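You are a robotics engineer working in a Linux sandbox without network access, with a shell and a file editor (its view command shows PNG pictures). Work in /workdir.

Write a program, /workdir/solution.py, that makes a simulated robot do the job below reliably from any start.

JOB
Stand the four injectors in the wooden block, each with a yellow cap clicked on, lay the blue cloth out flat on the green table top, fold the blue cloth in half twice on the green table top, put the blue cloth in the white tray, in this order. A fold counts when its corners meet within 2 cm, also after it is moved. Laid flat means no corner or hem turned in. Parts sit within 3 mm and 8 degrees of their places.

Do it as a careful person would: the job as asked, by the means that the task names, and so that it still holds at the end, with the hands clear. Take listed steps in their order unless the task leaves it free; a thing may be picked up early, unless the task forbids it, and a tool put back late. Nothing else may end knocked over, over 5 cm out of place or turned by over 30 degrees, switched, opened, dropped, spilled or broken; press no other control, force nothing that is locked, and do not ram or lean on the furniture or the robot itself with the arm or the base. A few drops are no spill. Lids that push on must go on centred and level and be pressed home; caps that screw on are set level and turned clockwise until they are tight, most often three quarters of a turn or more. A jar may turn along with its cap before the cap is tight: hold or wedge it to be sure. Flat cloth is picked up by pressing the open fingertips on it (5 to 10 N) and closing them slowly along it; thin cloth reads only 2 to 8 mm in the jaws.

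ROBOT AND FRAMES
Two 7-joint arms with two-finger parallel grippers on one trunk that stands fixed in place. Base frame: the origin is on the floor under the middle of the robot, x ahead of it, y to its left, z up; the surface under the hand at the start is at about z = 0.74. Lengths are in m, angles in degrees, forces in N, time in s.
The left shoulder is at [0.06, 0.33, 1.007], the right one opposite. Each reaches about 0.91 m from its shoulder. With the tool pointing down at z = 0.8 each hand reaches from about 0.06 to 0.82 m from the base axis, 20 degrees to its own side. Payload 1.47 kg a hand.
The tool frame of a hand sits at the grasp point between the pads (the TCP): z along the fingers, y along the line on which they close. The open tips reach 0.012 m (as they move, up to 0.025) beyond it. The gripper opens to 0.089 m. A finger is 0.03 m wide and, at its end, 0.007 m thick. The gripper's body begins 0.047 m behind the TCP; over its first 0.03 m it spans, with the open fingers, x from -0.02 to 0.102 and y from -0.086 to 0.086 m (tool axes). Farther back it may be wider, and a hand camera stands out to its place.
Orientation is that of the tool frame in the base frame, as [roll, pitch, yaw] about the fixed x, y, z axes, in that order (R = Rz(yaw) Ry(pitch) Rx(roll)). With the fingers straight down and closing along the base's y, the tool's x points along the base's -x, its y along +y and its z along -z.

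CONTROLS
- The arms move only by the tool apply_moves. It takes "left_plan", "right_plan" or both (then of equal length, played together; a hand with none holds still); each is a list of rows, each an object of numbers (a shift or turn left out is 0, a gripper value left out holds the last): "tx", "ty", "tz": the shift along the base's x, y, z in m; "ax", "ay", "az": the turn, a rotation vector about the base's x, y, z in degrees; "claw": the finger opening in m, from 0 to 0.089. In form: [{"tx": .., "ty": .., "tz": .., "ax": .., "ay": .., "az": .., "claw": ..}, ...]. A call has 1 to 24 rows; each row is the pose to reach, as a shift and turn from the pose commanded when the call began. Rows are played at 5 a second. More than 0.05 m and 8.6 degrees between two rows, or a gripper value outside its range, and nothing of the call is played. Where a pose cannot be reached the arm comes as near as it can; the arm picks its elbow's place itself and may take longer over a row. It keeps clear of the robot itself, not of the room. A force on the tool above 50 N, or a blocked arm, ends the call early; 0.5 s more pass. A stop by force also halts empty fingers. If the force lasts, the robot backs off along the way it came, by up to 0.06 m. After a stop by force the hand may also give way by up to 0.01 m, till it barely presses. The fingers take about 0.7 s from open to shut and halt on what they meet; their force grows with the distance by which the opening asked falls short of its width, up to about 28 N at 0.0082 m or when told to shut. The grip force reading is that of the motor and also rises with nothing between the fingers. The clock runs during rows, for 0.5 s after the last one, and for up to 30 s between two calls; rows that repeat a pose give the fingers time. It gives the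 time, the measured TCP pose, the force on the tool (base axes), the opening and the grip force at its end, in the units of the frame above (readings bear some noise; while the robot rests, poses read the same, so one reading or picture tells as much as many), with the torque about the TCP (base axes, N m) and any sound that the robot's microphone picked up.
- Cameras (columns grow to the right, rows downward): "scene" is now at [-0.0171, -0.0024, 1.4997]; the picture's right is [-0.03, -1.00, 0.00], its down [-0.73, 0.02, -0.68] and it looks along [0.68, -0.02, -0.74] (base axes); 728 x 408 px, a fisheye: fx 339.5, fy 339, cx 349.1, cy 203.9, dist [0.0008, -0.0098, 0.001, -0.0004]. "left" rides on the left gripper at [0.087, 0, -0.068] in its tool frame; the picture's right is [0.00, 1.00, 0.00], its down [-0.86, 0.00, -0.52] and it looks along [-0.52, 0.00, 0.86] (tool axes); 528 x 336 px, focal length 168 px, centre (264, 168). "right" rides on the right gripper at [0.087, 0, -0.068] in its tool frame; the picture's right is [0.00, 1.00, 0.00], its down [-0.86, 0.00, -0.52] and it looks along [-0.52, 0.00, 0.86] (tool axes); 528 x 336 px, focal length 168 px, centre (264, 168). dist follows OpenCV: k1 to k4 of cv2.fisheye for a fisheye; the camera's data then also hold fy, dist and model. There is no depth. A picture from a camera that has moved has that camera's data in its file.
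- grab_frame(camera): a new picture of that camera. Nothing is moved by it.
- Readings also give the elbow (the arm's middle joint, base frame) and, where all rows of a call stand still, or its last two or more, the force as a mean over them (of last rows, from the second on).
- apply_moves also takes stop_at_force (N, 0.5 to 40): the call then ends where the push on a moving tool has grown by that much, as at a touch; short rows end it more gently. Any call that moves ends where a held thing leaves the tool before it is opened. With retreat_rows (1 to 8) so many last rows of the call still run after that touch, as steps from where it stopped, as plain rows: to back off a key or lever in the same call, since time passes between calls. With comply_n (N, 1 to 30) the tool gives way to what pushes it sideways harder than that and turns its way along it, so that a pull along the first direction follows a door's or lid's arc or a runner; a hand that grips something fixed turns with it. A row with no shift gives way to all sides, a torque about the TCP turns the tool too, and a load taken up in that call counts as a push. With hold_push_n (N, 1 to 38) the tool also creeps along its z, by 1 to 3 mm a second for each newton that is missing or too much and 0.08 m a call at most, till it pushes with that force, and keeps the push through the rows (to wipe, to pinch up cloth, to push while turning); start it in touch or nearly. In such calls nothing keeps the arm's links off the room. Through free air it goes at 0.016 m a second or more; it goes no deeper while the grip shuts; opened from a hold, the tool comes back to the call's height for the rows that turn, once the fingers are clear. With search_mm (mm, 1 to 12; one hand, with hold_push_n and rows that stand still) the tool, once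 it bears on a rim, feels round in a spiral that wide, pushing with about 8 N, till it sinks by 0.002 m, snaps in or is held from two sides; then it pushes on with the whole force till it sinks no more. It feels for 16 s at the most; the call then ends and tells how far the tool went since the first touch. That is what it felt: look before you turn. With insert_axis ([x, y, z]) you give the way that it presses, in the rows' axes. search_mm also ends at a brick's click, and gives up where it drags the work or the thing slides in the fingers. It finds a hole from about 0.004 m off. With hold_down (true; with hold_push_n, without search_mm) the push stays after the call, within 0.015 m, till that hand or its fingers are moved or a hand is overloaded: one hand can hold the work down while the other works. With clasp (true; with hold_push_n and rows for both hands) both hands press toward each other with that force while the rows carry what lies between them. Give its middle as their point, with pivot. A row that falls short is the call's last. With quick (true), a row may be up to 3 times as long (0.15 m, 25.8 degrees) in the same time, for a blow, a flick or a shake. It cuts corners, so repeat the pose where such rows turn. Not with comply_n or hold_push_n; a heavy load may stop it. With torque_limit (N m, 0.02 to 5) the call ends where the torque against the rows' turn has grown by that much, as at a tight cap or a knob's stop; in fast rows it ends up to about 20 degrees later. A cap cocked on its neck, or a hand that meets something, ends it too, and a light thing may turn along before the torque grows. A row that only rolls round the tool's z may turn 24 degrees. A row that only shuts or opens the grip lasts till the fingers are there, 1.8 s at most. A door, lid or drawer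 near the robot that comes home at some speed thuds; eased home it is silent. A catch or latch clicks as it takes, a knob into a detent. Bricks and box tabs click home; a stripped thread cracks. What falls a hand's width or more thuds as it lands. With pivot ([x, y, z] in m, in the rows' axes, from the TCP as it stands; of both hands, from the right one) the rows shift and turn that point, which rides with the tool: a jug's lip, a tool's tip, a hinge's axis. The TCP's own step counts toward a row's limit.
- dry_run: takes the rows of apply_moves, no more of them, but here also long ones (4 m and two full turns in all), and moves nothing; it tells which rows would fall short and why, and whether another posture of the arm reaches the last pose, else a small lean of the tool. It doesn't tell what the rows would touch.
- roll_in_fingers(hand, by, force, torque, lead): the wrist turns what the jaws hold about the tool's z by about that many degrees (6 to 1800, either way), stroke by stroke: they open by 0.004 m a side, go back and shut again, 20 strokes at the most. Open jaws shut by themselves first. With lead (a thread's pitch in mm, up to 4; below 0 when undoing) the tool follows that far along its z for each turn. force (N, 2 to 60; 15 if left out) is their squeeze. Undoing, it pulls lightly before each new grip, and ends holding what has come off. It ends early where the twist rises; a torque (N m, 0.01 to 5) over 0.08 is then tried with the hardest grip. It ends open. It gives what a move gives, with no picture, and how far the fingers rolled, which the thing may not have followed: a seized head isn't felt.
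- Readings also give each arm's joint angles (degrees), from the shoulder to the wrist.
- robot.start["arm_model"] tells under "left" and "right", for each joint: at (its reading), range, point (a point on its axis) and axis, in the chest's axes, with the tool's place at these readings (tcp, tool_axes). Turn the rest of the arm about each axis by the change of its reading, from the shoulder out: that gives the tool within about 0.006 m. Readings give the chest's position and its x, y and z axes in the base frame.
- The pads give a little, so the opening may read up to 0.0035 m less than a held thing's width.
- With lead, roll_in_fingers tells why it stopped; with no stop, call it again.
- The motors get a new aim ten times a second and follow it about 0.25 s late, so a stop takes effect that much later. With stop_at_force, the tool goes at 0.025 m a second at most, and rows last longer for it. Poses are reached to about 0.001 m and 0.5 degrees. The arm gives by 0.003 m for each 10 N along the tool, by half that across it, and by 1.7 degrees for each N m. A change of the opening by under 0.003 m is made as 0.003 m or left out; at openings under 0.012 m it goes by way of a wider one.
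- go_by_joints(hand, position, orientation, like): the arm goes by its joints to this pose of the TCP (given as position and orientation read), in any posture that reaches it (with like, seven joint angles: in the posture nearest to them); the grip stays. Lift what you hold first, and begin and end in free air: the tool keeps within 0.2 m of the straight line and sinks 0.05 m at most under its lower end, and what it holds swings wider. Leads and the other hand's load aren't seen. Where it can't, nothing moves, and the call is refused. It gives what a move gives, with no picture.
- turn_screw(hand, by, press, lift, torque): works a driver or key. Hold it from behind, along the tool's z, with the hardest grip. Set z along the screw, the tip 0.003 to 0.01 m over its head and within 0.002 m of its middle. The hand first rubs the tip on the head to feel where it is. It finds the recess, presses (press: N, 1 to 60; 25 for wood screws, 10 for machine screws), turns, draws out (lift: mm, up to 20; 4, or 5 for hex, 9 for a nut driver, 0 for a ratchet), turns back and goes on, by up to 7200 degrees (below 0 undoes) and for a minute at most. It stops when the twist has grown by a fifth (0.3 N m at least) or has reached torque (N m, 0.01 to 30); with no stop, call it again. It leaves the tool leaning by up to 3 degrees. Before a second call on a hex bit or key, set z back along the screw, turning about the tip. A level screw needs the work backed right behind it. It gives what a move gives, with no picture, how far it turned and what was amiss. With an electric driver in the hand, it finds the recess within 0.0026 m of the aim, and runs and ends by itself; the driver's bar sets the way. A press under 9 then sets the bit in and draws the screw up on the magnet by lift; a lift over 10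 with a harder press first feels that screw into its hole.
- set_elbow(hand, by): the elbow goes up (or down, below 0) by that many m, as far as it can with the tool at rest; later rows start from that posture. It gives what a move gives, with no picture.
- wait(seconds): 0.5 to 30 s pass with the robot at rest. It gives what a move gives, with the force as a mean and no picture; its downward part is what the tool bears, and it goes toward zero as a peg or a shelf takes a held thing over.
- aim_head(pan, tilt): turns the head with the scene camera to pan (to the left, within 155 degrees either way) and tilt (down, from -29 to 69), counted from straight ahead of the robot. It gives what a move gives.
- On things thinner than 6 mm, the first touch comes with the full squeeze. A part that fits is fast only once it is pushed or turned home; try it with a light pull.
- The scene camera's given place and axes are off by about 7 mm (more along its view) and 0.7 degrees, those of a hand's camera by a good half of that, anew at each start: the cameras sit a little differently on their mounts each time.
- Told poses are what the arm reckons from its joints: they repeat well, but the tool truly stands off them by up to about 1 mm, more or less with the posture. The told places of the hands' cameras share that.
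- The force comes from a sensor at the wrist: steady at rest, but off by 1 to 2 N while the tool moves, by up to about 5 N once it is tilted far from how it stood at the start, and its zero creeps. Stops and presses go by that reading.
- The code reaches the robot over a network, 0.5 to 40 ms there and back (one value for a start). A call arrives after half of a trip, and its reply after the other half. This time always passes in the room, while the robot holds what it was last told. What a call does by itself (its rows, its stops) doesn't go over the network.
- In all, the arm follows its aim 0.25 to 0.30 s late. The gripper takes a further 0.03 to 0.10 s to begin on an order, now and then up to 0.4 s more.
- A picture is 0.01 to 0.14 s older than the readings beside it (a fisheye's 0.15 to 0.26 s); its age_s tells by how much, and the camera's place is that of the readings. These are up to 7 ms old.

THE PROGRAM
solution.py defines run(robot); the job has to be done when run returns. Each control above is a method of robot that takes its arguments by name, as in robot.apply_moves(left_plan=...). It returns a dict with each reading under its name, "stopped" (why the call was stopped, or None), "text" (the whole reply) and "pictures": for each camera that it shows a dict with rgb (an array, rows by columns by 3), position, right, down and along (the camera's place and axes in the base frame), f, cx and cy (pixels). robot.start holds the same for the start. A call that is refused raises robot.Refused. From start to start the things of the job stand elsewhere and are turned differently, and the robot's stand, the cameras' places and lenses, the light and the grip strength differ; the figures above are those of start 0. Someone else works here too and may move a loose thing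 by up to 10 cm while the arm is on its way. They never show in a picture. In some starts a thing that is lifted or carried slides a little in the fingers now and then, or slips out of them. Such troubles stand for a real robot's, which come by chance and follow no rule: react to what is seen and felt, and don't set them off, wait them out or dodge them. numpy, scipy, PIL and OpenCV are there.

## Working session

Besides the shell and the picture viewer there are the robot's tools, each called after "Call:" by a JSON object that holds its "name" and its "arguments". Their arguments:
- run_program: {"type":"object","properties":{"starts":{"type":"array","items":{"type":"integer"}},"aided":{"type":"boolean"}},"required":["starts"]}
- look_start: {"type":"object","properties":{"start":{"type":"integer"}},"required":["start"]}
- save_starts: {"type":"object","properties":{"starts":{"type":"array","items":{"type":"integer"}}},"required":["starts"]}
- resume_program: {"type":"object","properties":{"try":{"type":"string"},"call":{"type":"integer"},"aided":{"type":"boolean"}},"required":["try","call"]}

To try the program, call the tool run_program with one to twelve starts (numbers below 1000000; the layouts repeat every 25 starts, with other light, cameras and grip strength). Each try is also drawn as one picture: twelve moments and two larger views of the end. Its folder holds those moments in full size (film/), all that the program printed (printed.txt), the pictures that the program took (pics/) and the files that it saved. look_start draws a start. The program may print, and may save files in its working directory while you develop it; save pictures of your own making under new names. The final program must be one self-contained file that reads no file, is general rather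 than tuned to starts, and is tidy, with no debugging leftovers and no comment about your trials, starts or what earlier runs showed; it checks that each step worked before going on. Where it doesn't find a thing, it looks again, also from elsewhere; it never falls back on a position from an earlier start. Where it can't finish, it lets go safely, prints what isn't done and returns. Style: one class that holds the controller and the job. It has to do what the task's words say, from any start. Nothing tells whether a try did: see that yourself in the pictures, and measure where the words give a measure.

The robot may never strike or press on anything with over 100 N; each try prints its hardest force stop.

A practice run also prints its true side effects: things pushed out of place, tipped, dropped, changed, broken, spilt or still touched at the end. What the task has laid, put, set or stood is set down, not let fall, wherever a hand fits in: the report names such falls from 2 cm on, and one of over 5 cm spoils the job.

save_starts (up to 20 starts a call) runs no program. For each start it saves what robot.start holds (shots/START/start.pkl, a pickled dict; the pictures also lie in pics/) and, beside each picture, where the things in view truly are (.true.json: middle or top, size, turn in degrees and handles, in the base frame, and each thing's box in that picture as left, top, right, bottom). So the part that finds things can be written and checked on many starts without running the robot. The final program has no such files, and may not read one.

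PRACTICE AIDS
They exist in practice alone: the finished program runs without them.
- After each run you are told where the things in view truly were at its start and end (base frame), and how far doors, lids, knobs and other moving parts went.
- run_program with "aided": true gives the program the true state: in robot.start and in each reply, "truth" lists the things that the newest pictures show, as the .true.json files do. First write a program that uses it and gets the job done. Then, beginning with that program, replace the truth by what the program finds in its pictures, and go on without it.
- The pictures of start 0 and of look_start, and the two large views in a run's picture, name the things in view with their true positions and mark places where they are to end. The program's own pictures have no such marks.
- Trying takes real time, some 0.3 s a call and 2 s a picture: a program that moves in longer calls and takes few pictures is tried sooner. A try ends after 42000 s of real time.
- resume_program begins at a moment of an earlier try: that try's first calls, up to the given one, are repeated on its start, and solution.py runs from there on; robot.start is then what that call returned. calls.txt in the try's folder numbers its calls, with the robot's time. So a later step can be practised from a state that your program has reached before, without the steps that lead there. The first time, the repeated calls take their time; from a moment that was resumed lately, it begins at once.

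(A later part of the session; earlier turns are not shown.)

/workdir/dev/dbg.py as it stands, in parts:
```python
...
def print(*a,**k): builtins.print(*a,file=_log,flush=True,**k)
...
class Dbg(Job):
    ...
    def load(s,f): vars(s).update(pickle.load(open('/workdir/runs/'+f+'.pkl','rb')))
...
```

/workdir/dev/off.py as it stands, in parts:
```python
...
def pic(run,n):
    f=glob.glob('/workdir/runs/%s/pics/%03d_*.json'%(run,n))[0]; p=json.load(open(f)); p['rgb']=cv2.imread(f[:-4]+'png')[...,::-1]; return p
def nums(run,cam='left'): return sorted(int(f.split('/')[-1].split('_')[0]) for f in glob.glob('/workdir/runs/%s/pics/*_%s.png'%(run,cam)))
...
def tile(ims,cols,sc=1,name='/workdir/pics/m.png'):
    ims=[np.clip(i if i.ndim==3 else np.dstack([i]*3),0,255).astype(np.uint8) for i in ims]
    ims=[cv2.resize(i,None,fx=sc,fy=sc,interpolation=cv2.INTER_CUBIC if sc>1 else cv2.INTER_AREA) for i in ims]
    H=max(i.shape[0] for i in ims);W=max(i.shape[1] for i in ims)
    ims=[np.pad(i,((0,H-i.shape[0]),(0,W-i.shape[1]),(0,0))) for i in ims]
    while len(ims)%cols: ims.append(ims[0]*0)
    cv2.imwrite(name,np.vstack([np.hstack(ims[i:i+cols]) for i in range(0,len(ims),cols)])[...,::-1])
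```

View /workdir/pics/m.png

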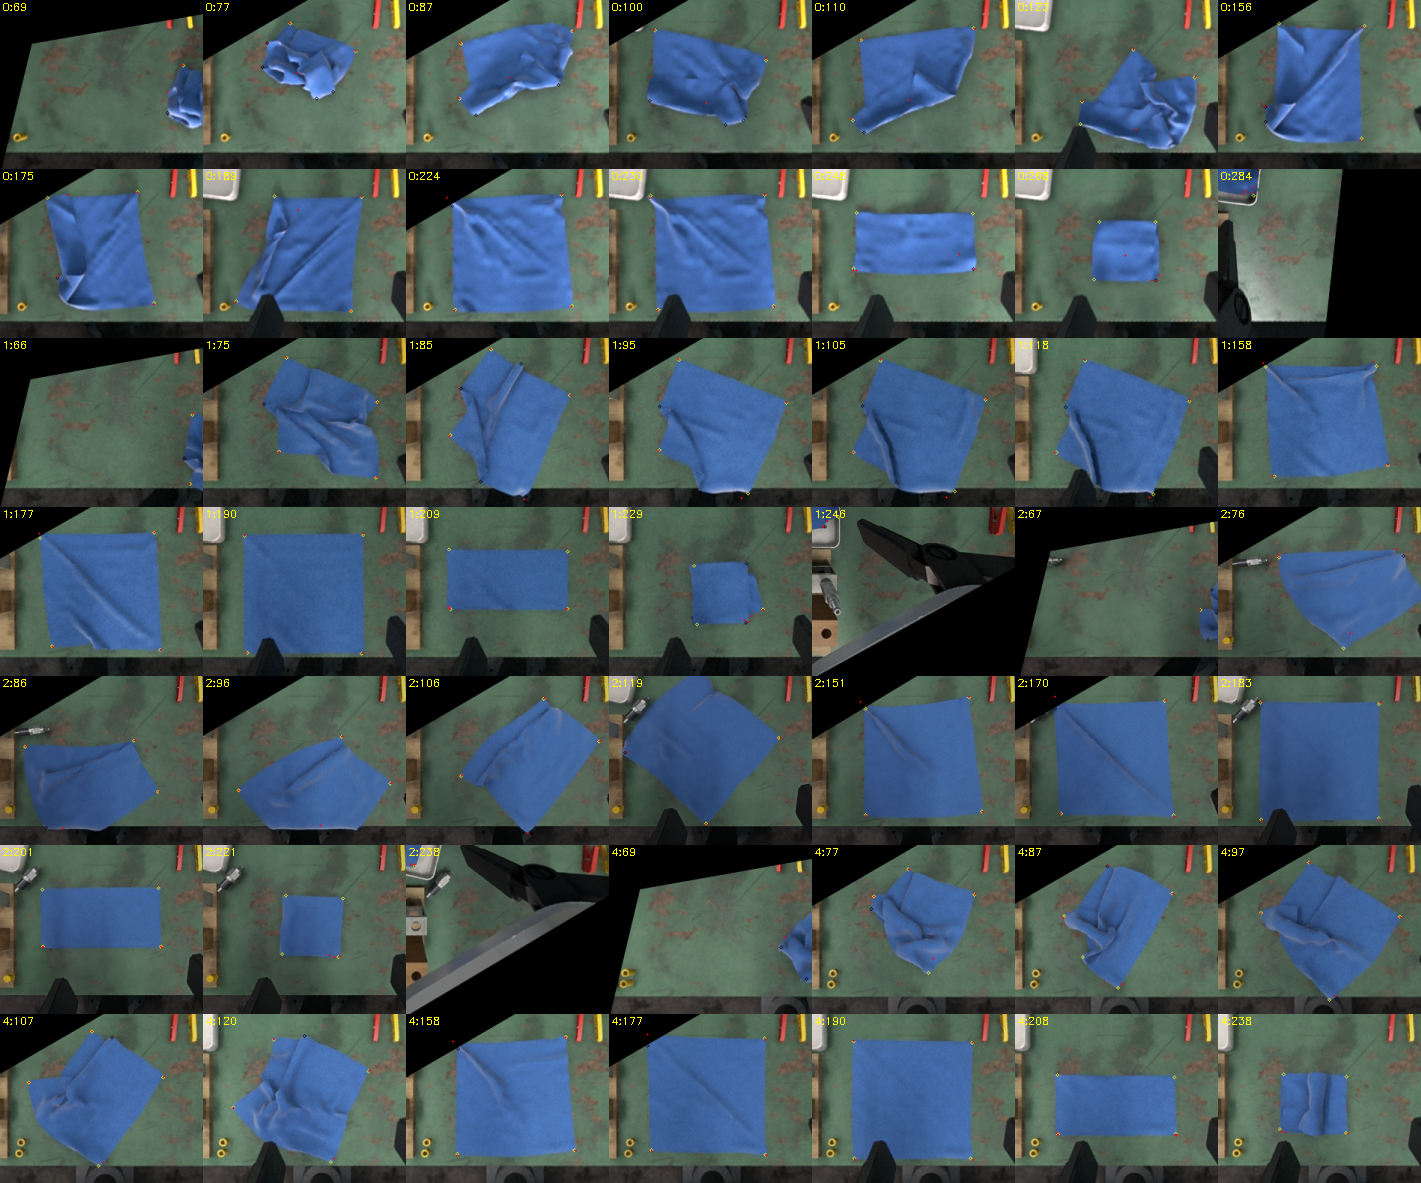

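```bash
cd /workdir && cat dev/00_head.py dev/10_motion.py
```

```text
"""Stand four capped injectors in the block, then spread, fold and put away the blue cloth."""
from functools import lru_cache
from itertools import combinations, permutations, product
from types import SimpleNamespace as Record

import cv2
import numpy as np
from scipy import ndimage
from scipy.optimize import least_squares, minimize
from scipy.spatial.transform import Rotation

HANDS = ("left", "right")
OTHER = {"left": "right", "right": "left"}
SIDE = {"left": 1.0, "right": -1.0}
UP = np.array([0.0, 0.0, 1.0])
DOWN = np.diag([1.0, -1.0, -1.0])
OPEN = 0.089
TIP = 0.025
CLOTH = 0.31
ROOMY, TIGHT = 0.0028, 0.001
CAMERA_AT = np.array([0.087, 0.0, -0.068])
CAMERA_AXES = np.array([[0.0, 1.0, 0.0], [-0.8557, 0.0, -0.5175], [-0.5175, 0.0, 0.8557]]).T
TABLE_COLOUR = np.array([86, 110, 90], np.float32)


class Trouble(Exception):
    """A step could not be done."""


# ---------------------------------------------------------------------- geometry

def unit(v):
    v = np.asarray(v, float)
    return v / max(np.linalg.norm(v), 1e-12)


def apart(a, b):
    """The level distance between two places."""
    return float(np.hypot(a[0] - b[0], a[1] - b[1]))


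def heading(degrees):
    return np.array([np.cos(np.radians(degrees)), np.sin(np.radians(degrees)), 0.0])


def bearing(v):
    return float(np.degrees(np.arctan2(v[1], v[0])))


def wrap(degrees, period=360.0):
    return (degrees + period / 2) % period - period / 2


def at(xy, z):
    return np.array([xy[0], xy[1], z], float)


def spin(vector):
    """The rotation matrix of a rotation vector in radians."""
    return cv2.Rodrigues(np.asarray(vector, float))[0]


def attitude(yaw, pitch=0.0, roll=0.0):
    """Tool axes, counted from fingers down and camera ahead; a pitch below 0 points the fingers ahead."""
    return Rotation.from_euler("ZYX", [yaw, pitch, roll], degrees=True).as_matrix() @ DOWN


def trailing(yaw, roll, slant=0.0):
    """Tool axes rolled to let a cloth trail from the fingers, which slant toward the camera within the cloth's plane."""
    return Rotation.from_euler("ZXY", [yaw, roll, -slant], degrees=True).as_matrix() @ DOWN


def tip_reach(opening):
    """How far the fingertips stand beyond the TCP at this opening."""
    return -0.030 + np.sqrt(0.055 ** 2 - (opening / 2 - 0.009) ** 2)


def arm_chain(model, joints):
    """The tool's place and axes in the chest's frame, and the Jacobian, at these joint angles."""
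    turn, shift, points, axes = np.eye(3), np.zeros(3), [], []
    for point, axis, change in zip(model.point, model.axis, np.radians(joints - model.at)):
        points.append(turn @ point + shift)
        axes.append(turn @ axis)
        turn = turn @ spin(axis * change)
        shift = points[-1] - turn @ point
    place = turn @ model.tcp + shift
    return place, turn @ model.tool_axes.T, np.hstack([np.cross(axes, place - points), axes]).T


def strain(joints):
    """0 for a posture at ease, 1 and more near a joint's end, full stretch or the straight wrist."""
    if joints is None:
        return np.inf
    return max(0.0, (-joints[1] - 30) / 35, (joints[3] - 130) / 30, (75 - joints[3]) / 35,
               (abs(joints[4]) - 60) / 60, (50 - joints[5]) / 30, (joints[5] - 125) / 30,
               (abs(joints[6]) - 125) / 40)


class Job:
    """The controller of the two arms, and the job that they do."""

    def __init__(self, robot):
        self.robot = robot
        self.state = robot.start
        self.models = {hand: Record(**{key: np.array(value, float) for key, value in robot.start["arm_model"][hand].items()})
                       for hand in HANDS}
        self.chest = np.array(robot.start["chest position"], float)
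        self.mounts = {hand: np.zeros(6) for hand in HANDS}
        self.gains = {hand: np.ones(3, np.float32) for hand in HANDS}
        self.scene = Record(table=0.74, boxes={}, things=[], heaps=[], edges=None, area=None)
        self.heard = ""
        self.least_room = ROOMY
        self.failed = []
        self.doubted = []
        self.slid = {}
        self.clicked = set()
        self.spot = None
        self.facing = {}
        self.tries = 0

    # ------------------------------------------------------------------ readings

    def call(self, name, **arguments):
        reply = getattr(self.robot, name)(**arguments)
        if "left_position" in reply:
            self.state = reply
        self.heard += "".join(line for line in reply["text"].splitlines() if line.startswith("heard"))
        return reply

    def position(self, hand):
        return np.array(self.state[hand + "_position"], float)

    def axes(self, hand):
        return Rotation.from_euler("xyz", self.state[hand + "_orientation"], degrees=True).as_matrix()

    def joints(self, hand):
        return np.array(self.state[hand + "_joint angles"], float)

    def width(self, hand):
        return self.state[hand + "_gripper_width"]

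    def force(self, hand):
        return np.array(self.state[hand + "_force"], float)

    # ------------------------------------------------------------------ postures

    def azimuth(self, hand, place):
        """The direction from the hand's shoulder to a place."""
        return bearing(np.asarray(place) - self.chest - self.models[hand].point[0])

    def posture(self, hand, place, axes, near=None):
        """The joint angles of the plain elbow-up posture for a pose, or None; near is a posture to go on from."""
        if near is None:
            swing = self.azimuth(hand, place - 0.2 * axes[:, 2])
            twist = wrap(bearing(axes[:, 0] + np.cross(axes[:, 1], -UP)) - swing)
            joints = np.array([-SIDE[hand] * swing, 0.0, 0.0, 110.0, 0.0, 70.0, SIDE[hand] * twist])
        else:
            joints = np.array(near, float)
        moving = [0, 1, 3, 4, 5, 6]
        for _ in range(30):
            reached, turned, jacobian = arm_chain(self.models[hand], joints)
            miss = np.r_[place - self.chest - reached, cv2.Rodrigues(axes @ turned.T)[0][:, 0]]
            if np.abs(miss).max() < 0.001:
                if near is None:
                    joints[6] = wrap(joints[6])
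                return joints
            part = jacobian[:, moving]
            change = np.degrees(np.linalg.solve(part.T @ part + 1e-4 * np.eye(6), part.T @ miss))
            joints[moving] += change * min(1.0, 20.0 / np.abs(change).max())
        return None

    def path_strain(self, hand, poses):
        """The worst strain of the arm along a path of poses."""
        joints, worst = None, 0.0
        for place, axes in self.between(poses, 0.06, 20.0):
            joints = self.posture(hand, place, axes, joints)
            if joints is not None and place is poses[0][0] and apart(place, self.position(hand)) < 0.002:
                joints[6] = self.joints(hand)[6] + wrap(joints[6] - self.joints(hand)[6])
            worst = max(worst, strain(joints))
            if worst > 2:
                break
        return worst

    def leaning(self, hand, place, axes, beyond=0.0):
        """The pose with the TCP, or a point beyond it, at a place, leaning out or in only as much as the reach demands."""
        across = heading(self.azimuth(hand, place) - 90)
        for lean in range(0, 76, 4) if apart(place, self.chest + self.models[hand].point[0]) > 0.4 else range(0, -62, -4):
            turned = spin(across * np.radians(lean)) @ axes
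            joints = self.posture(hand, place - beyond * turned[:, 2], turned)
            if joints is not None and 58 < joints[3] < 164:
                break
        return place - beyond * turned[:, 2], turned

    # ------------------------------------------------------------------ moving

    @staticmethod
    def steps(start, end, step, turn):
        angle = Rotation.from_matrix(end[1] @ start[1].T).magnitude()
        return max(int(np.ceil(max(np.linalg.norm(end[0] - start[0]) / step, np.degrees(angle) / turn) - 1e-6)), 1)

    @staticmethod
    def leg(start, end, count):
        vector = Rotation.from_matrix(end[1] @ start[1].T).as_rotvec()
        return [(start[0] + (end[0] - start[0]) * part, spin(vector * part) @ start[1])
                for part in np.arange(1, count + 1) / count]

    def between(self, poses, step, turn):
        """The poses along a path, no farther apart than a step and a turn."""
        return poses[:1] + [pose for start, end in zip(poses, poses[1:])
                            for pose in self.leg(start, end, self.steps(start, end, step, turn))]

    def pose(self, hand):
        return self.position(hand), self.axes(hand)

    def follow(self, paths, step=0.04, claws=None, **options):
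        """Lead the hands together through their waypoints, each a pose or a place; tell whether they got there."""
        while True:
            ends, tracks = {hand: self.pose(hand) for hand in paths}, {hand: [] for hand in paths}
            for points in zip(*paths.values()):
                starts = ends
                ends = {hand: (np.asarray(point[0], float), point[1]) if isinstance(point, tuple)
                        else (np.asarray(point, float), starts[hand][1]) for hand, point in zip(paths, points)}
                count = max(self.steps(starts[hand], ends[hand], step, 7.5) for hand in paths)
                for hand in paths:
                    tracks[hand] += self.leg(starts[hand], ends[hand], count)
            plans = {}
            for hand, track in tracks.items():
                place, axes = self.pose(hand)
                rows = [dict(zip(("tx", "ty", "tz", "ax", "ay", "az"), map(float, np.r_[
                    goal - place, Rotation.from_matrix(turned @ axes.T).as_rotvec(degrees=True)]))) for goal, turned in track[:22]]
                if claws and hand in claws:
                    rows = [dict(row, claw=float(claws[hand])) for row in rows]
                plans[hand + "_plan"] = rows + rows[-1:] * (2 if len(track) <= 22 else 0)
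            if self.call("apply_moves", **plans, **options)["stopped"]:
                return False
            missed = max(np.linalg.norm(self.position(hand) - track[:22][-1][0]) for hand, track in tracks.items())
            paths = {hand: track[22:] for hand, track in tracks.items()}
            if missed > 0.04 or not any(paths.values()):
                return missed < 0.005

    def move(self, hand, place, axes=None, claw=None, **options):
        goal = (place, self.axes(hand) if axes is None else axes)
        return self.follow({hand: [goal]}, claws=None if claw is None else {hand: claw}, **options)

    def shift(self, hand, by, **options):
        return self.move(hand, self.position(hand) + by, **options)

    def grip(self, hands, opening):
        hands = [hands] if isinstance(hands, str) else hands
        self.call("apply_moves", **{hand + "_plan": [{"claw": float(opening)}] for hand in hands})

    def swing(self, hand, place, axes):
        """Go by the joints, through free air, to a pose in the plain posture."""
        joints = self.posture(hand, np.asarray(place, float), axes)
        if joints is None:
            raise Trouble(f"the {hand} hand cannot reach where it has to go")
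        self.call("go_by_joints", hand=hand, position=[float(v) for v in place], like=[float(v) for v in joints],
                  orientation=[float(v) for v in Rotation.from_matrix(axes).as_euler("xyz", degrees=True)])

    def raise_elbow(self, hand):
        """The elbow sags outward as the arm works, which costs reach; put it back on top."""
        if abs(np.prod(np.sin(np.radians(self.joints(hand)[1:3])))) > 0.35:
            self.call("set_elbow", hand=hand, by=0.3)

    def route(self, room, body, poses, low):
        """A path raised to pass over all that lies below it: on one level, or low, with the lie of the land."""
        steps = self.between(poses, 0.012, 7.0)
        places, heights = np.array([place for place, _ in steps]), np.zeros(len(steps))
        ends = places[[0, -1], 2]
        points = placed(body, [(at(place, 0), axes) for place, axes in steps])
        for level in np.arange(ends.min() + 0.25, ends.min() - 0.001, -0.01):
            unknown = heights == 0
            if unknown.any():
                heights[unknown] = np.where(clearance(room, points[unknown] + UP * level) < 0.012, level + 0.01, 0)
        heights = ndimage.maximum_filter1d(np.maximum(heights, ends.min()), 3)
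        if not low:
            return [(at(place, max(place[2], heights.max())), axes) for place, axes in poses]
        heights[[0, -1]] = np.maximum(heights[[0, -1]], ends)
        order = np.arange(len(steps))
        heights = (heights - 0.012 * np.abs(order[:, None] - order)).max(axis=1)
        return [(at(place, height), axes) for (place, axes), height in zip(steps, heights)]

    def travel(self, hand, goal, opening=None, held=None):
        """Take a hand to a pose by a way that is clear and easy on the arm; what it holds goes low and slowly."""
        start, room = self.pose(hand), obstacles(self.scene, *([held.thing] if held else []))
        widths = np.linspace(self.width(hand), self.width(hand) if opening is None else opening, 3)
        body = np.vstack([gripper_points(width) for width in set(widths.round(3))] + ([held.skin] if held else []))
        middle, options = (start[0] + goal[0]) / 2, []
        for twist in (None, 0, 60, -60, 110, -110):
            midway = [] if twist is None else [self.leaning(hand, middle, attitude(self.azimuth(hand, middle) + twist))]
            way = self.route(room, body, [start, *midway, goal], held)
            options.append((self.path_strain(hand, [start, *way, goal]), way))
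            if options[-1][0] < 1.05:
                break
        worst, way = min(options, key=lambda option: option[0])
        tight = clearance(room, placed(body, [start, goal])) < 0.012
        if tight[0]:
            self.move(hand, *way[0], step=0.015, stop_at_force=15)
        self.raise_elbow(hand)
        high = max(goal[0][2], self.scene.table + 0.24)
        if worst > 0.2 + max(1.4, *(strain(self.posture(hand, *end)) for end in (start, goal))):
            self.move(hand, *self.leaning(hand, at(start[0], max(start[0][2], high)), start[1]))
            self.swing(hand, *self.leaning(hand, at(goal[0], high), goal[1]))
            way = way[-1:]
        way = way if held else [pose for pose in way for _ in range(2)]
        arrived = self.follow({hand: way + ([] if tight[1] else [goal])}, step=0.018 if held else 0.04,
                              claws=None if opening is None else {hand: opening})
        self.raise_elbow(hand)
        return self.move(hand, *goal, step=0.015, stop_at_force=8) if arrived and tight[1] else arrived
```

```bash
cd /workdir && cat dev/11_looking.py dev/fake.py dev/off.py dev/ed.py dev/build.py; ls runs/033_start2
```

```text
    # ------------------------------------------------------------------ looking

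    def view(self, hand):
        """A new picture of a hand's camera, with its pose and its colours set right."""
        self.call("wait", seconds=0.5)
        view = make_view(self.call("grab_frame", camera=hand)["pictures"][hand], self.mounts[hand], self.gains[hand])
        if self.width(hand) < OPEN - 0.004:
            points, hidden = gripper_points(round(self.width(hand), 3)), np.zeros(view.free.shape, np.uint8)
            for side, low, high in product((1, -1), (-0.016,), (0.03,)):
                finger = points[(side * points[:, 1] >= 0) & (points[:, 2] > low) & (points[:, 2] < high)]
                cv2.fillConvexPoly(hidden, cv2.convexHull(project(view, placed(finger, [self.pose(hand)])[0]).astype(np.int32)), 1)
            hidden[250:] = 1
            view.free = view.free & (cv2.dilate(hidden, np.ones((9, 9), np.uint8)) == 0)
        return read_colours(view)

    def watch(self, hand, eye, targets, liked=None):
        """A view of some places from an eye point, or from as little above it as the hand's room allows."""
        room, now = obstacles(self.scene), self.axes(hand) if liked is None else liked
        best, body = (np.inf, None), np.vstack([gripper_points(width) for width in (0.0, 0.045, OPEN)])
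        for rise in np.arange(0, 0.2, 0.025):
            place, options = np.asarray(eye, float) + UP * rise, []
            for yaw, pitch in product(range(-170, 180, 20), (0, -15, -30, -45)):
                axes = attitude(yaw, pitch)
                camera = Record(place=place, axes=axes @ CAMERA_AXES, f=185.0, centre=np.array([264.0, 168.0]))
                missed = 1 - sample(gripper_mask(), project(camera, targets)).mean()
                turn = Rotation.from_matrix(axes @ now.T).magnitude()
                options.append((5 * missed + (0.15 if liked is None else 0.8) * turn + 12 * rise + 0.3 * attitude_costs(axes, self.azimuth(hand, place)), axes))
            for cost, axes in sorted(options, key=lambda option: option[0]):
                pose = (place - axes @ CAMERA_AT, axes)
                if cost < best[0] and clearance(room, placed(body, [pose]))[0] > 0.015:
                    effort = strain(self.posture(hand, *pose))
                    if effort < 1.1:
                        best = min(best, (cost + effort ** 2, pose), key=lambda option: option[0])
        if best[1] is not None:
            self.travel(hand, best[1], OPEN)
        return self.view(hand)

    def calibrate(self, hand, middle):
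        """Find how the hand's camera sits on its mount, from views of the bare table."""
        azimuth, pictures = self.azimuth(hand, middle), []
        for twist, pitch, eye in ((-80, -20, (0.07, 0.0, 0.22)), (-45, -28, (-0.05, -0.04, 0.21)), (-25, 0, (0.04, -0.06, 0.18)),
                                  (25, -28, (-0.04, 0.05, 0.25)), (40, 0, (0.08, 0.02, 0.19)), (80, -20, (-0.02, -0.05, 0.22))):
            axes = attitude(azimuth + twist, pitch)
            place = middle + eye - axes @ CAMERA_AT
            while strain(self.posture(hand, place, axes)) > 1.2 and apart(place, middle) < 0.3:
                place = place - heading(azimuth) * 0.02 * np.sign(apart(place, self.chest + self.models[hand].point[0]) - 0.45)
            self.travel(hand, (place, axes), OPEN)
            view = self.view(hand)
            pictures.append(dict(view.picture, rgb=view.rgb))
        self.mounts[hand], residual = mount_error(pictures, middle)
        if DEBUG: print('cal', hand, self.mounts[hand], residual)

    def park(self, hand):
        place = self.chest + [0.38, SIDE[hand] * 0.45, 0.08]
        self.travel(hand, (place, attitude(0)), OPEN)

    def set_up(self):
        """Get to know the cameras and the things that stay where they are."""
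        scene, views = self.scene, []
        for hand in HANDS:
            self.swing(hand, self.chest + [0.42, 0.05 + SIDE[hand] * 0.29, 0.1], attitude(0, -30))
            self.grip(hand, OPEN)
        for hand in HANDS:
            view = self.view(hand)
            shown = view.rgb[is_green(view.rgb) & view.free]
            if len(shown) < 2000:
                raise Trouble("the green table top is not in view")
            self.gains[hand] = TABLE_COLOUR / np.median(shown, axis=0)
            views.append(read_colours(make_view(view.picture, self.mounts[hand], self.gains[hand])))
        middle = at(self.chest + [0.55, 0, 0], scene.table)
        scene.edges = table_edges(views, middle)
        block = find_box(views, "block", middle + [0, 0.1, 0.062], (0.3, 0.5))
        bare = at(block.top + [0.03, -0.33, 0], scene.table)
        self.park("left")
        self.calibrate("right", bare)
        self.park("right")
        self.calibrate("left", bare)
        square = lattice((-0.12, 0, 0.2, 0.42), (-0.25, 0, 0.35), [-0.05])
        views = [self.watch("left", block.top + [0.1, side, 0.36], block.top + square) for side in (-0.15, 0.1)]
        scene.boxes = {"block": find_box(views, "block", block.top, 0.15),
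                       "rack": find_box(views, "rack", at(block.top, scene.table + 0.06), 0.18, range(-40, 41, 4)),
                       "tray": find_box(views, "tray", at(block.top + [0.25, 0, 0], scene.table + 0.022), (0.15, 0.3), range(-44, 46, 4)),
                       "basket": find_box(views, "basket", at(block.top + [0, 0.25, 0], scene.table + 0.045), 0.15, range(-24, 25, 4))}
        self.place_board()
        grid = level_grid(bare + [0, -0.25, 0.02], 0.28, 0.005)
        cloth = grid[ndimage.binary_opening(evidence(views, "blue", grid)[0] > 0.4, iterations=2)]
        if len(cloth):
            scene.heaps = [make_box((cloth.min(axis=0) + cloth.max(axis=0)) / 2 + UP * 0.03, 0.0, np.ptp(cloth, axis=0) + [0.02, 0.02, 0.05])]

    def place_board(self):
        scene, rack = self.scene, self.scene.boxes["rack"]
        board = make_box(rack.top - RACK_ON_BOARD * rack.turn[:, 0] - UP * SIZES["rack"][2], rack.yaw, SIZES["board"])
        scene.boxes["board"] = board
        scene.area = (board.top[:2] + [0.03, -0.17], np.array([0.22, 0.35]))

    def follow_box(self, views, name, reach):
        """Bring a box up to date, on the level where it shows best."""
        old, table = self.scene.boxes[name], self.scene.table
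        levels = (table + 0.062, table + 0.05) if name == "block" else (old.top[2],)
        finds = [find_box(views, name, at(old.top, level), reach, old.yaw + np.arange(-32, 33, 4)) for level in levels]
        found = max(finds, key=lambda box: box.match + box.clearness + 0.1 * (box.top[2] == old.top[2]))
        if found.match > 0.25:
            self.scene.boxes[name] = found

    def survey(self):
        """Find the block, the injectors and the caps anew, looking from more places while some are missing."""
        scene, views = self.scene, []
        eyes = [(0.02, -0.41), (0.02, -0.3), (0.02, -0.17), (0.045, -0.04), (0.045, 0.07), (-0.09, 0.05),
                (-0.08, -0.08), (0.14, 0.0), (-0.03, 0.14), (-0.08, -0.25), (0.12, -0.25)]
        if self.position("left")[1] > scene.boxes["board"].top[1] - 0.1:
            eyes[:6] = eyes[5::-1]
        for eye in eyes:
            board = scene.boxes["board"]
            targets = board.top + lattice(np.linspace(-0.14, 0.16, 5), eye[1] + np.linspace(-0.13, 0.08, 4), [0]) @ board.turn.T
            views.append(self.watch("left", board.top + board.turn @ at(eye, 0.24), targets, attitude(-90, -15)))
            if len(views) in (6, 8, 11):
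                self.read_scene(views)
                if len(scene.things) == 8:
                    break

    def read_scene(self, views):
        scene = self.scene
        self.follow_box(views, "rack", 0.11)
        self.follow_box(views, "block", 0.13)
        self.place_board()
        for view in views:
            prepare(view, scene)
        known, scene.views, scene.things = [thing.seat for thing in scene.things], views, []
        for name in ("block", "rack"):
            for index, hole in enumerate(holes_of(scene.boxes[name])):
                filled = clutter(views, hole) > (0.22 if (name, index) in known else 0.27)
                capped = name == "block" and evidence(views, "cap", hole + lattice((-0.004, 0.004), (-0.004, 0.004), [0.048]))[0].mean() > 0.55
                for kind, height, there in (("injector", 0.002, filled), ("cap", 0.043, filled and capped)):
                    if there:
                        scene.things.append(make_thing(kind, hole + UP * height, UP, (name, index)))
                        claim(views, scene.things[-1])
        for kind in PROFILES:
            scene.things += find_loose(views, scene, kind, max(4 - len(self.things(kind)), 0))

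    def things(self, kind, seat=None):
        """The things of a kind: all, those in the block or the rack, or the loose ones."""
        return [thing for thing in self.scene.things if thing.kind == kind and seat in (None, thing.seat[0])]

    def look_closer(self, thing, eyes):
        """Fit a thing anew to views from close by; tell whether it is still there."""
        scene = self.scene
        views = [self.watch("left", thing.place + eye, thing.place + lattice((-0.035, 0.035), (-0.035, 0.035), [0])) for eye in eyes]
        return self.refit(thing, views + sorted(scene.views, key=lambda view: apart(view.place, thing.place))[:2])

    def refit(self, thing, views):
        scene = self.scene
        for view in views:
            prepare(view, scene)
        for other in scene.things:
            if other is not thing:
                claim(views, other)
        if thing.kind == "cap":
            found = fit_cap(views, scene, [(thing.place, level) for level in supports(scene, thing.place)])
        else:
            found = fit_injector(views, scene, thing)
        if DEBUG and (not found.sound or np.linalg.norm(found.place - thing.place) > 0.003 or found.axis @ thing.axis < 0.99): print('  refit', thing.kind, found.place - thing.place, found.axis, 'mis %.2f sure %.2f' % (found.misfit, found.sure), found.sound)
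        if found.sound and np.linalg.norm(found.place - thing.place) < 0.03:
            vars(thing).update(vars(found), examined=True)
            return True
        self.doubted.append(thing.place)
        return sum(np.linalg.norm(place - thing.place) < 0.008 for place in self.doubted) > 1

# kinematic stand-in: exec after off.py
VERB=0
class Refused(Exception): pass
class Fake:
    Refused=Refused
    def __init__(s):
        s.start=R.start; s.j=Job(R); s.q={h:s.j.joints(h) for h in HANDS}; s.p={h:s.j.pose(h) for h in HANDS}; s.w={h:OPEN for h in HANDS}; s.t=0; s.n=0; s.scene=None; s.tag=''; s.rep={}
        for h in HANDS: s.q[h]=s.j.posture(h,*s.p[h])
    def note(s,k,v,big=True):
        d=s.rep.setdefault(s.tag,{}); d[k]=(max if big else min)(d.get(k,v),v)
    def reply(s,stopped=None,**k):
        s.n+=1; o=dict(text='',stopped=stopped,clock=s.t,**k)
        for h in HANDS:
            o.update({h+'_position':s.p[h][0],h+'_orientation':Rotation.from_matrix(s.p[h][1]).as_euler('xyz',degrees=True),h+'_joint angles':s.q[h],h+'_gripper_width':max(s.w[h],0.0025),h+'_force':np.zeros(3)})
        return o
    def check(s):
        B={h:placed(gripper_points(round(s.w[h],3)),[s.p[h]])[0] for h in HANDS}
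        if np.linalg.norm(s.p['left'][0]-s.p['right'][0])<0.45:
            from scipy.spatial import cKDTree
            g=cKDTree(B['left']).query(B['right'])[0].min(); s.note('gap',g,False)
            if g<0.012 and VERB: print('   gap',s.tag,g,[(s.p[h][0],A(s.p[h][1])) for h in HANDS])
        for h in HANDS:
            q=s.q[h]; s.note('J4'+h[0],q[3]); s.note('J6'+h[0],q[5],False); s.note('J7'+h[0],abs(q[6])); s.note('J5'+h[0],abs(q[4]))
            if s.scene is not None and s.scene.boxes:
                sc=Record(**vars(s.scene)); t=sc.boxes['tray']; sc.boxes={k:b for k,b in sc.boxes.items() if k!='tray'}; sc.boxes.update({i:make_box(t.top+heading(t.yaw+90*i)*0.116,t.yaw+90*i,(0.004,0.235,0.022)) for i in range(4)}); room=obstacles(sc); room.floor=0.7; s.note('clr',clearance(room,B[h][None])[0],False)
    def apply_moves(s,left_plan=None,right_plan=None,**k):
        P={h:p for h,p in zip(HANDS,(left_plan,right_plan)) if p}; p0=dict(s.p); last={h:np.zeros(6) for h in P}
        for rows in zip(*P.values()):
            for h,r in zip(P,rows):
                v=np.array([r.get(x,0) for x in ('tx','ty','tz','ax','ay','az')],float)
                if np.linalg.norm((v-last[h])[:3])>0.05 or np.degrees((Rotation.from_rotvec(v[3:],degrees=True)*Rotation.from_rotvec(last[h][3:],degrees=True).inv()).magnitude())>8.6: raise Refused('step')
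                last[h]=v; pose=(p0[h][0]+v[:3],spin(np.radians(v[3:]))@p0[h][1]); s.w[h]=r.get('claw',s.w[h])
                q=s.j.posture(h,*pose,s.q[h])
                if q is None: print('   UNREACH',s.tag,h,pose[0],A(pose[1])); return s.reply('reach')
                s.q[h],s.p[h]=q,pose
            s.t+=0.2; s.note('t',s.t); s.check()
        s.t+=0.5; return s.reply()
    def go_by_joints(s,hand,position,like,orientation):
        print('   swing',s.tag,hand,np.round(position,2)); s.q[hand]=np.array(like); s.p[hand]=(np.array(position),Rotation.from_euler('xyz',orientation,degrees=True).as_matrix()); s.t+=3; return s.reply()
    def wait(s,seconds): s.t+=seconds; return s.reply()
    def set_elbow(s,**k): return s.reply()
    def grab_frame(s,camera):
        p,a=s.p[camera]; c=a@CAMERA_AXES
        return s.reply(pictures={camera:dict(rgb=np.zeros((336,528,3),np.uint8),position=p+a@CAMERA_AT,right=c[:,0],down=c[:,1],along=c[:,2],f=168,cx=264,cy=168)})
    def report(s):
        t=0
        for k,d in s.rep.items():
            bad=[ '%s=%.3g'%(n,v) for n,v in d.items() if (n[:2]=='J4' and v>160) or (n[:2]=='J6' and v<22) or (n[:2]=='J7' and v>170) or (n[:2]=='J5' and v>120) or (n=='gap' and v<0.035) or (n=='clr' and v<0.008)]
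            print('  ',k,'%.0fs'%(d.get('t',t)-t),*bad); t=d.get('t',t)
def shape(j,poly):
    """a cloth record from a polygon given relative to the spot"""
    poly=np.array(poly,float)+j.spot[:2]; P=lambda p:p
    v=Record(place=at(poly.mean(0),2.74),axes=np.array([[0,-1,0],[-1,0,0],[0,0,-1.]]).T,f=1000.,centre=np.array([500.,500]),free=np.ones((1000,1000),np.float32))
    m=np.zeros((1000,1000),np.float32); cv2.fillPoly(m,[project(v,np.c_[poly,np.full(len(poly),0.743)]).round().astype(np.int32)],1); v.maps={'cloth':m}
    c=find_cloth([v],j.scene); c.views=[v]; return c
def fakejob(bx,by,tray=(0.28,-0.06)):
    j=synth(bx,by,[],tray=tray); f=Fake(); j.robot=f; j.state=f.reply(); f.scene=j.scene
    j.scene.things=[make_thing('injector',h+UP*0.005,UP,('block',i)) for i,h in enumerate(holes_of(j.scene.boxes['block']))]
    j.spot=np.array([bx+0.012,by-0.36,0.74]); j.queue=[]
    def see(*a,**k):
        c=shape(j,j.queue.pop(0)); globals()['_fc']=c
        old=globals()['find_cloth']; globals()['find_cloth']=lambda *a:c
        try: return Job.see_cloth(j,*a,**k)
        finally: globals()['find_cloth']=old
    j.see_cloth=see; j.n=0
    return j,f
import pickle,time,sys,glob,json
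DEBUG=1
exec(''.join(open(p).read() for p in sorted(glob.glob('/workdir/dev/[0-9][0-9]_*.py'))))
np.set_printoptions(precision=3,suppress=True,linewidth=200)
class R: start=pickle.load(open('/workdir/shots/0/start.pkl','rb'))
def synth(bx,by,things,blk=(-8,0),tray=(0.26,-0.06),basket=0):
    j=Job(R); sc=j.scene; b=np.array([bx,by,0.752])
    sc.boxes={'block':make_box(b+[blk[0]/1000,blk[1]/1000,0.05],0,SIZES['block']),'rack':make_box(b+[0.09,0,0.048],0,SIZES['rack']),'tray':make_box(b+[*tray,0.01],0,SIZES['tray']),'basket':make_box(b+[-0.01,0.272+basket,0.033],0,SIZES['basket'])}
    j.place_board(); sc.edges=np.array([[-1,0,-(bx-0.16)],[0,-1,-(by-0.785)]]); sc.views=[]
    for k,p,a in things:
        sc.things.append(make_thing({'i':'injector','c':'cap'}[k],b+np.array(p)/1000,UP if a=='^' else -UP if a=='v' else heading(a)))
    return j
A=lambda m:'(%d,%d,%d)'%tuple(Rotation.from_matrix(m@DOWN).as_euler('ZYX',degrees=True).round())
def show(p):
    print(None if p is None else ('c%.1f'%p.cost,A(p.axes),A(p.axes_there),p.goal.place,p.goal.axis,vars(p.hold)))
def pic(run,n):
    f=glob.glob('/workdir/runs/%s/pics/%03d_*.json'%(run,n))[0]; p=json.load(open(f)); p['rgb']=cv2.imread(f[:-4]+'png')[...,::-1]; return p
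def nums(run,cam='left'): return sorted(int(f.split('/')[-1].split('_')[0]) for f in glob.glob('/workdir/runs/%s/pics/*_%s.png'%(run,cam)))
def state(run,n):
    j=Job(R); vars(j).update(pickle.load(open('/workdir/runs/%s/st%d.pkl'%(run,n),'rb'))); j.scene.views=[]; return j
def tile(ims,cols,sc=1,name='/workdir/pics/m.png'):
    ims=[np.clip(i if i.ndim==3 else np.dstack([i]*3),0,255).astype(np.uint8) for i in ims]
    ims=[cv2.resize(i,None,fx=sc,fy=sc,interpolation=cv2.INTER_CUBIC if sc>1 else cv2.INTER_AREA) for i in ims]
    H=max(i.shape[0] for i in ims);W=max(i.shape[1] for i in ims)
    ims=[np.pad(i,((0,H-i.shape[0]),(0,W-i.shape[1]),(0,0))) for i in ims]
    while len(ims)%cols: ims.append(ims[0]*0)
    cv2.imwrite(name,np.vstack([np.hstack(ims[i:i+cols]) for i in range(0,len(ims),cols)])[...,::-1])
def sub(f,a,b,n=1):
    f='/workdir/dev/'+f if not f.startswith('/') else f
    s=open(f).read(); assert a in s,(f,a); open(f,'w').write(s.replace(a,b) if n==0 else s.replace(a,b,n))
def cut(f,a,b,new):
    f='/workdir/dev/'+f
    s=open(f).read(); i=s.index(a); k=s.index(b,i+1) if b else len(s); open(f,'w').write(s[:i]+new+s[k:])
import sys,glob
parts=sorted(glob.glob('/workdir/dev/[0-9][0-9]_*.py'))
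s=''.join(open(p).read() for p in parts)
if len(sys.argv)>1:
    s=s.replace('\ndef run(robot):','\ndef run_final(robot):')
    s+='\n'+open('/workdir/dev/dbg.py').read()+'\n'+open(sys.argv[1]).read()
open('/workdir/solution.py','w').write(s)
open('/workdir/dev/built.py','w').write(s)
c0067.png
c0076.png
c0086.png
c0096.png
c0106.png
c0119.png
c0151.png
c0170.png
c0183.png
c0201.png
c0221.png
c0238.png
calls.txt
film
film.png
log.txt
pics
printed.txt
solution.py
st106.pkl
st119.pkl
st151.pkl
st170.pkl
st183.pkl
st201.pkl
st221.pkl
st238.pkl
st67.pkl
st76.pkl
st86.pkl
st96.pkl
```

```bash
cd /workdir && cat > /tmp/a.py <<'E'
exec(open('dev/off.py').read())
ims=[]
for s,ns in ((0,(256,258,272,277,279)),(1,(217,219,233,238,241)),(2,(209,211,225,230,233)),(6,(237,239,259,264,266)),(7,(219,221,236,241,243))):
    run='033_start%d'%s; st=sorted(glob.glob('runs/%s/st*.pkl'%run))[0]; d=pickle.load(open(st,'rb')); spot=d['spot']; print(s,spot,d['scene'].boxes['tray'].top-spot,d['scene'].boxes['tray'].yaw)
    sc=nums(run,'scene'); lf=nums(run,'left')
    for k,tgt in zip(sc[-4:],(spot+[0,0,.08],spot+[0,0,0],spot,d['scene'].boxes['tray'].top)):
        p=pic(run,k); v=tgt-np.array(p['position']); x,y,z=v@p['right'],v@p['down'],v@p['along']; r=np.hypot(x,y); th=np.arctan2(r,z); u,w=int(p['cx']+p['f']*th*x/r),int(p['cy']+p['f']*th*y/r)
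        ims.append(cv2.resize(p['rgb'][w-60:w+60,u-70:u+70],None,fx=2,fy=2,interpolation=cv2.INTER_CUBIC))
    ims.append(pic(run,lf[-2])['rgb'][60:300,124:404])
tile(ims,5)
E
python3 /tmp/a.py
```

```text
0 [0.444 0.081 0.74 ] [0.274 0.281 0.022] -6.938676594511836
1 [ 0.49 -0.05  0.74] [0.249 0.325 0.022] -0.004899333968959195
2 [0.44  0.001 0.74 ] [0.287 0.295 0.022] -13.316721219242709
6 [ 0.4   -0.055  0.74 ] [0.258 0.318 0.022] 1.4220729679341186
7 [ 0.496 -0.015  0.74 ] [0.283 0.281 0.022] -13.74160914921715
```

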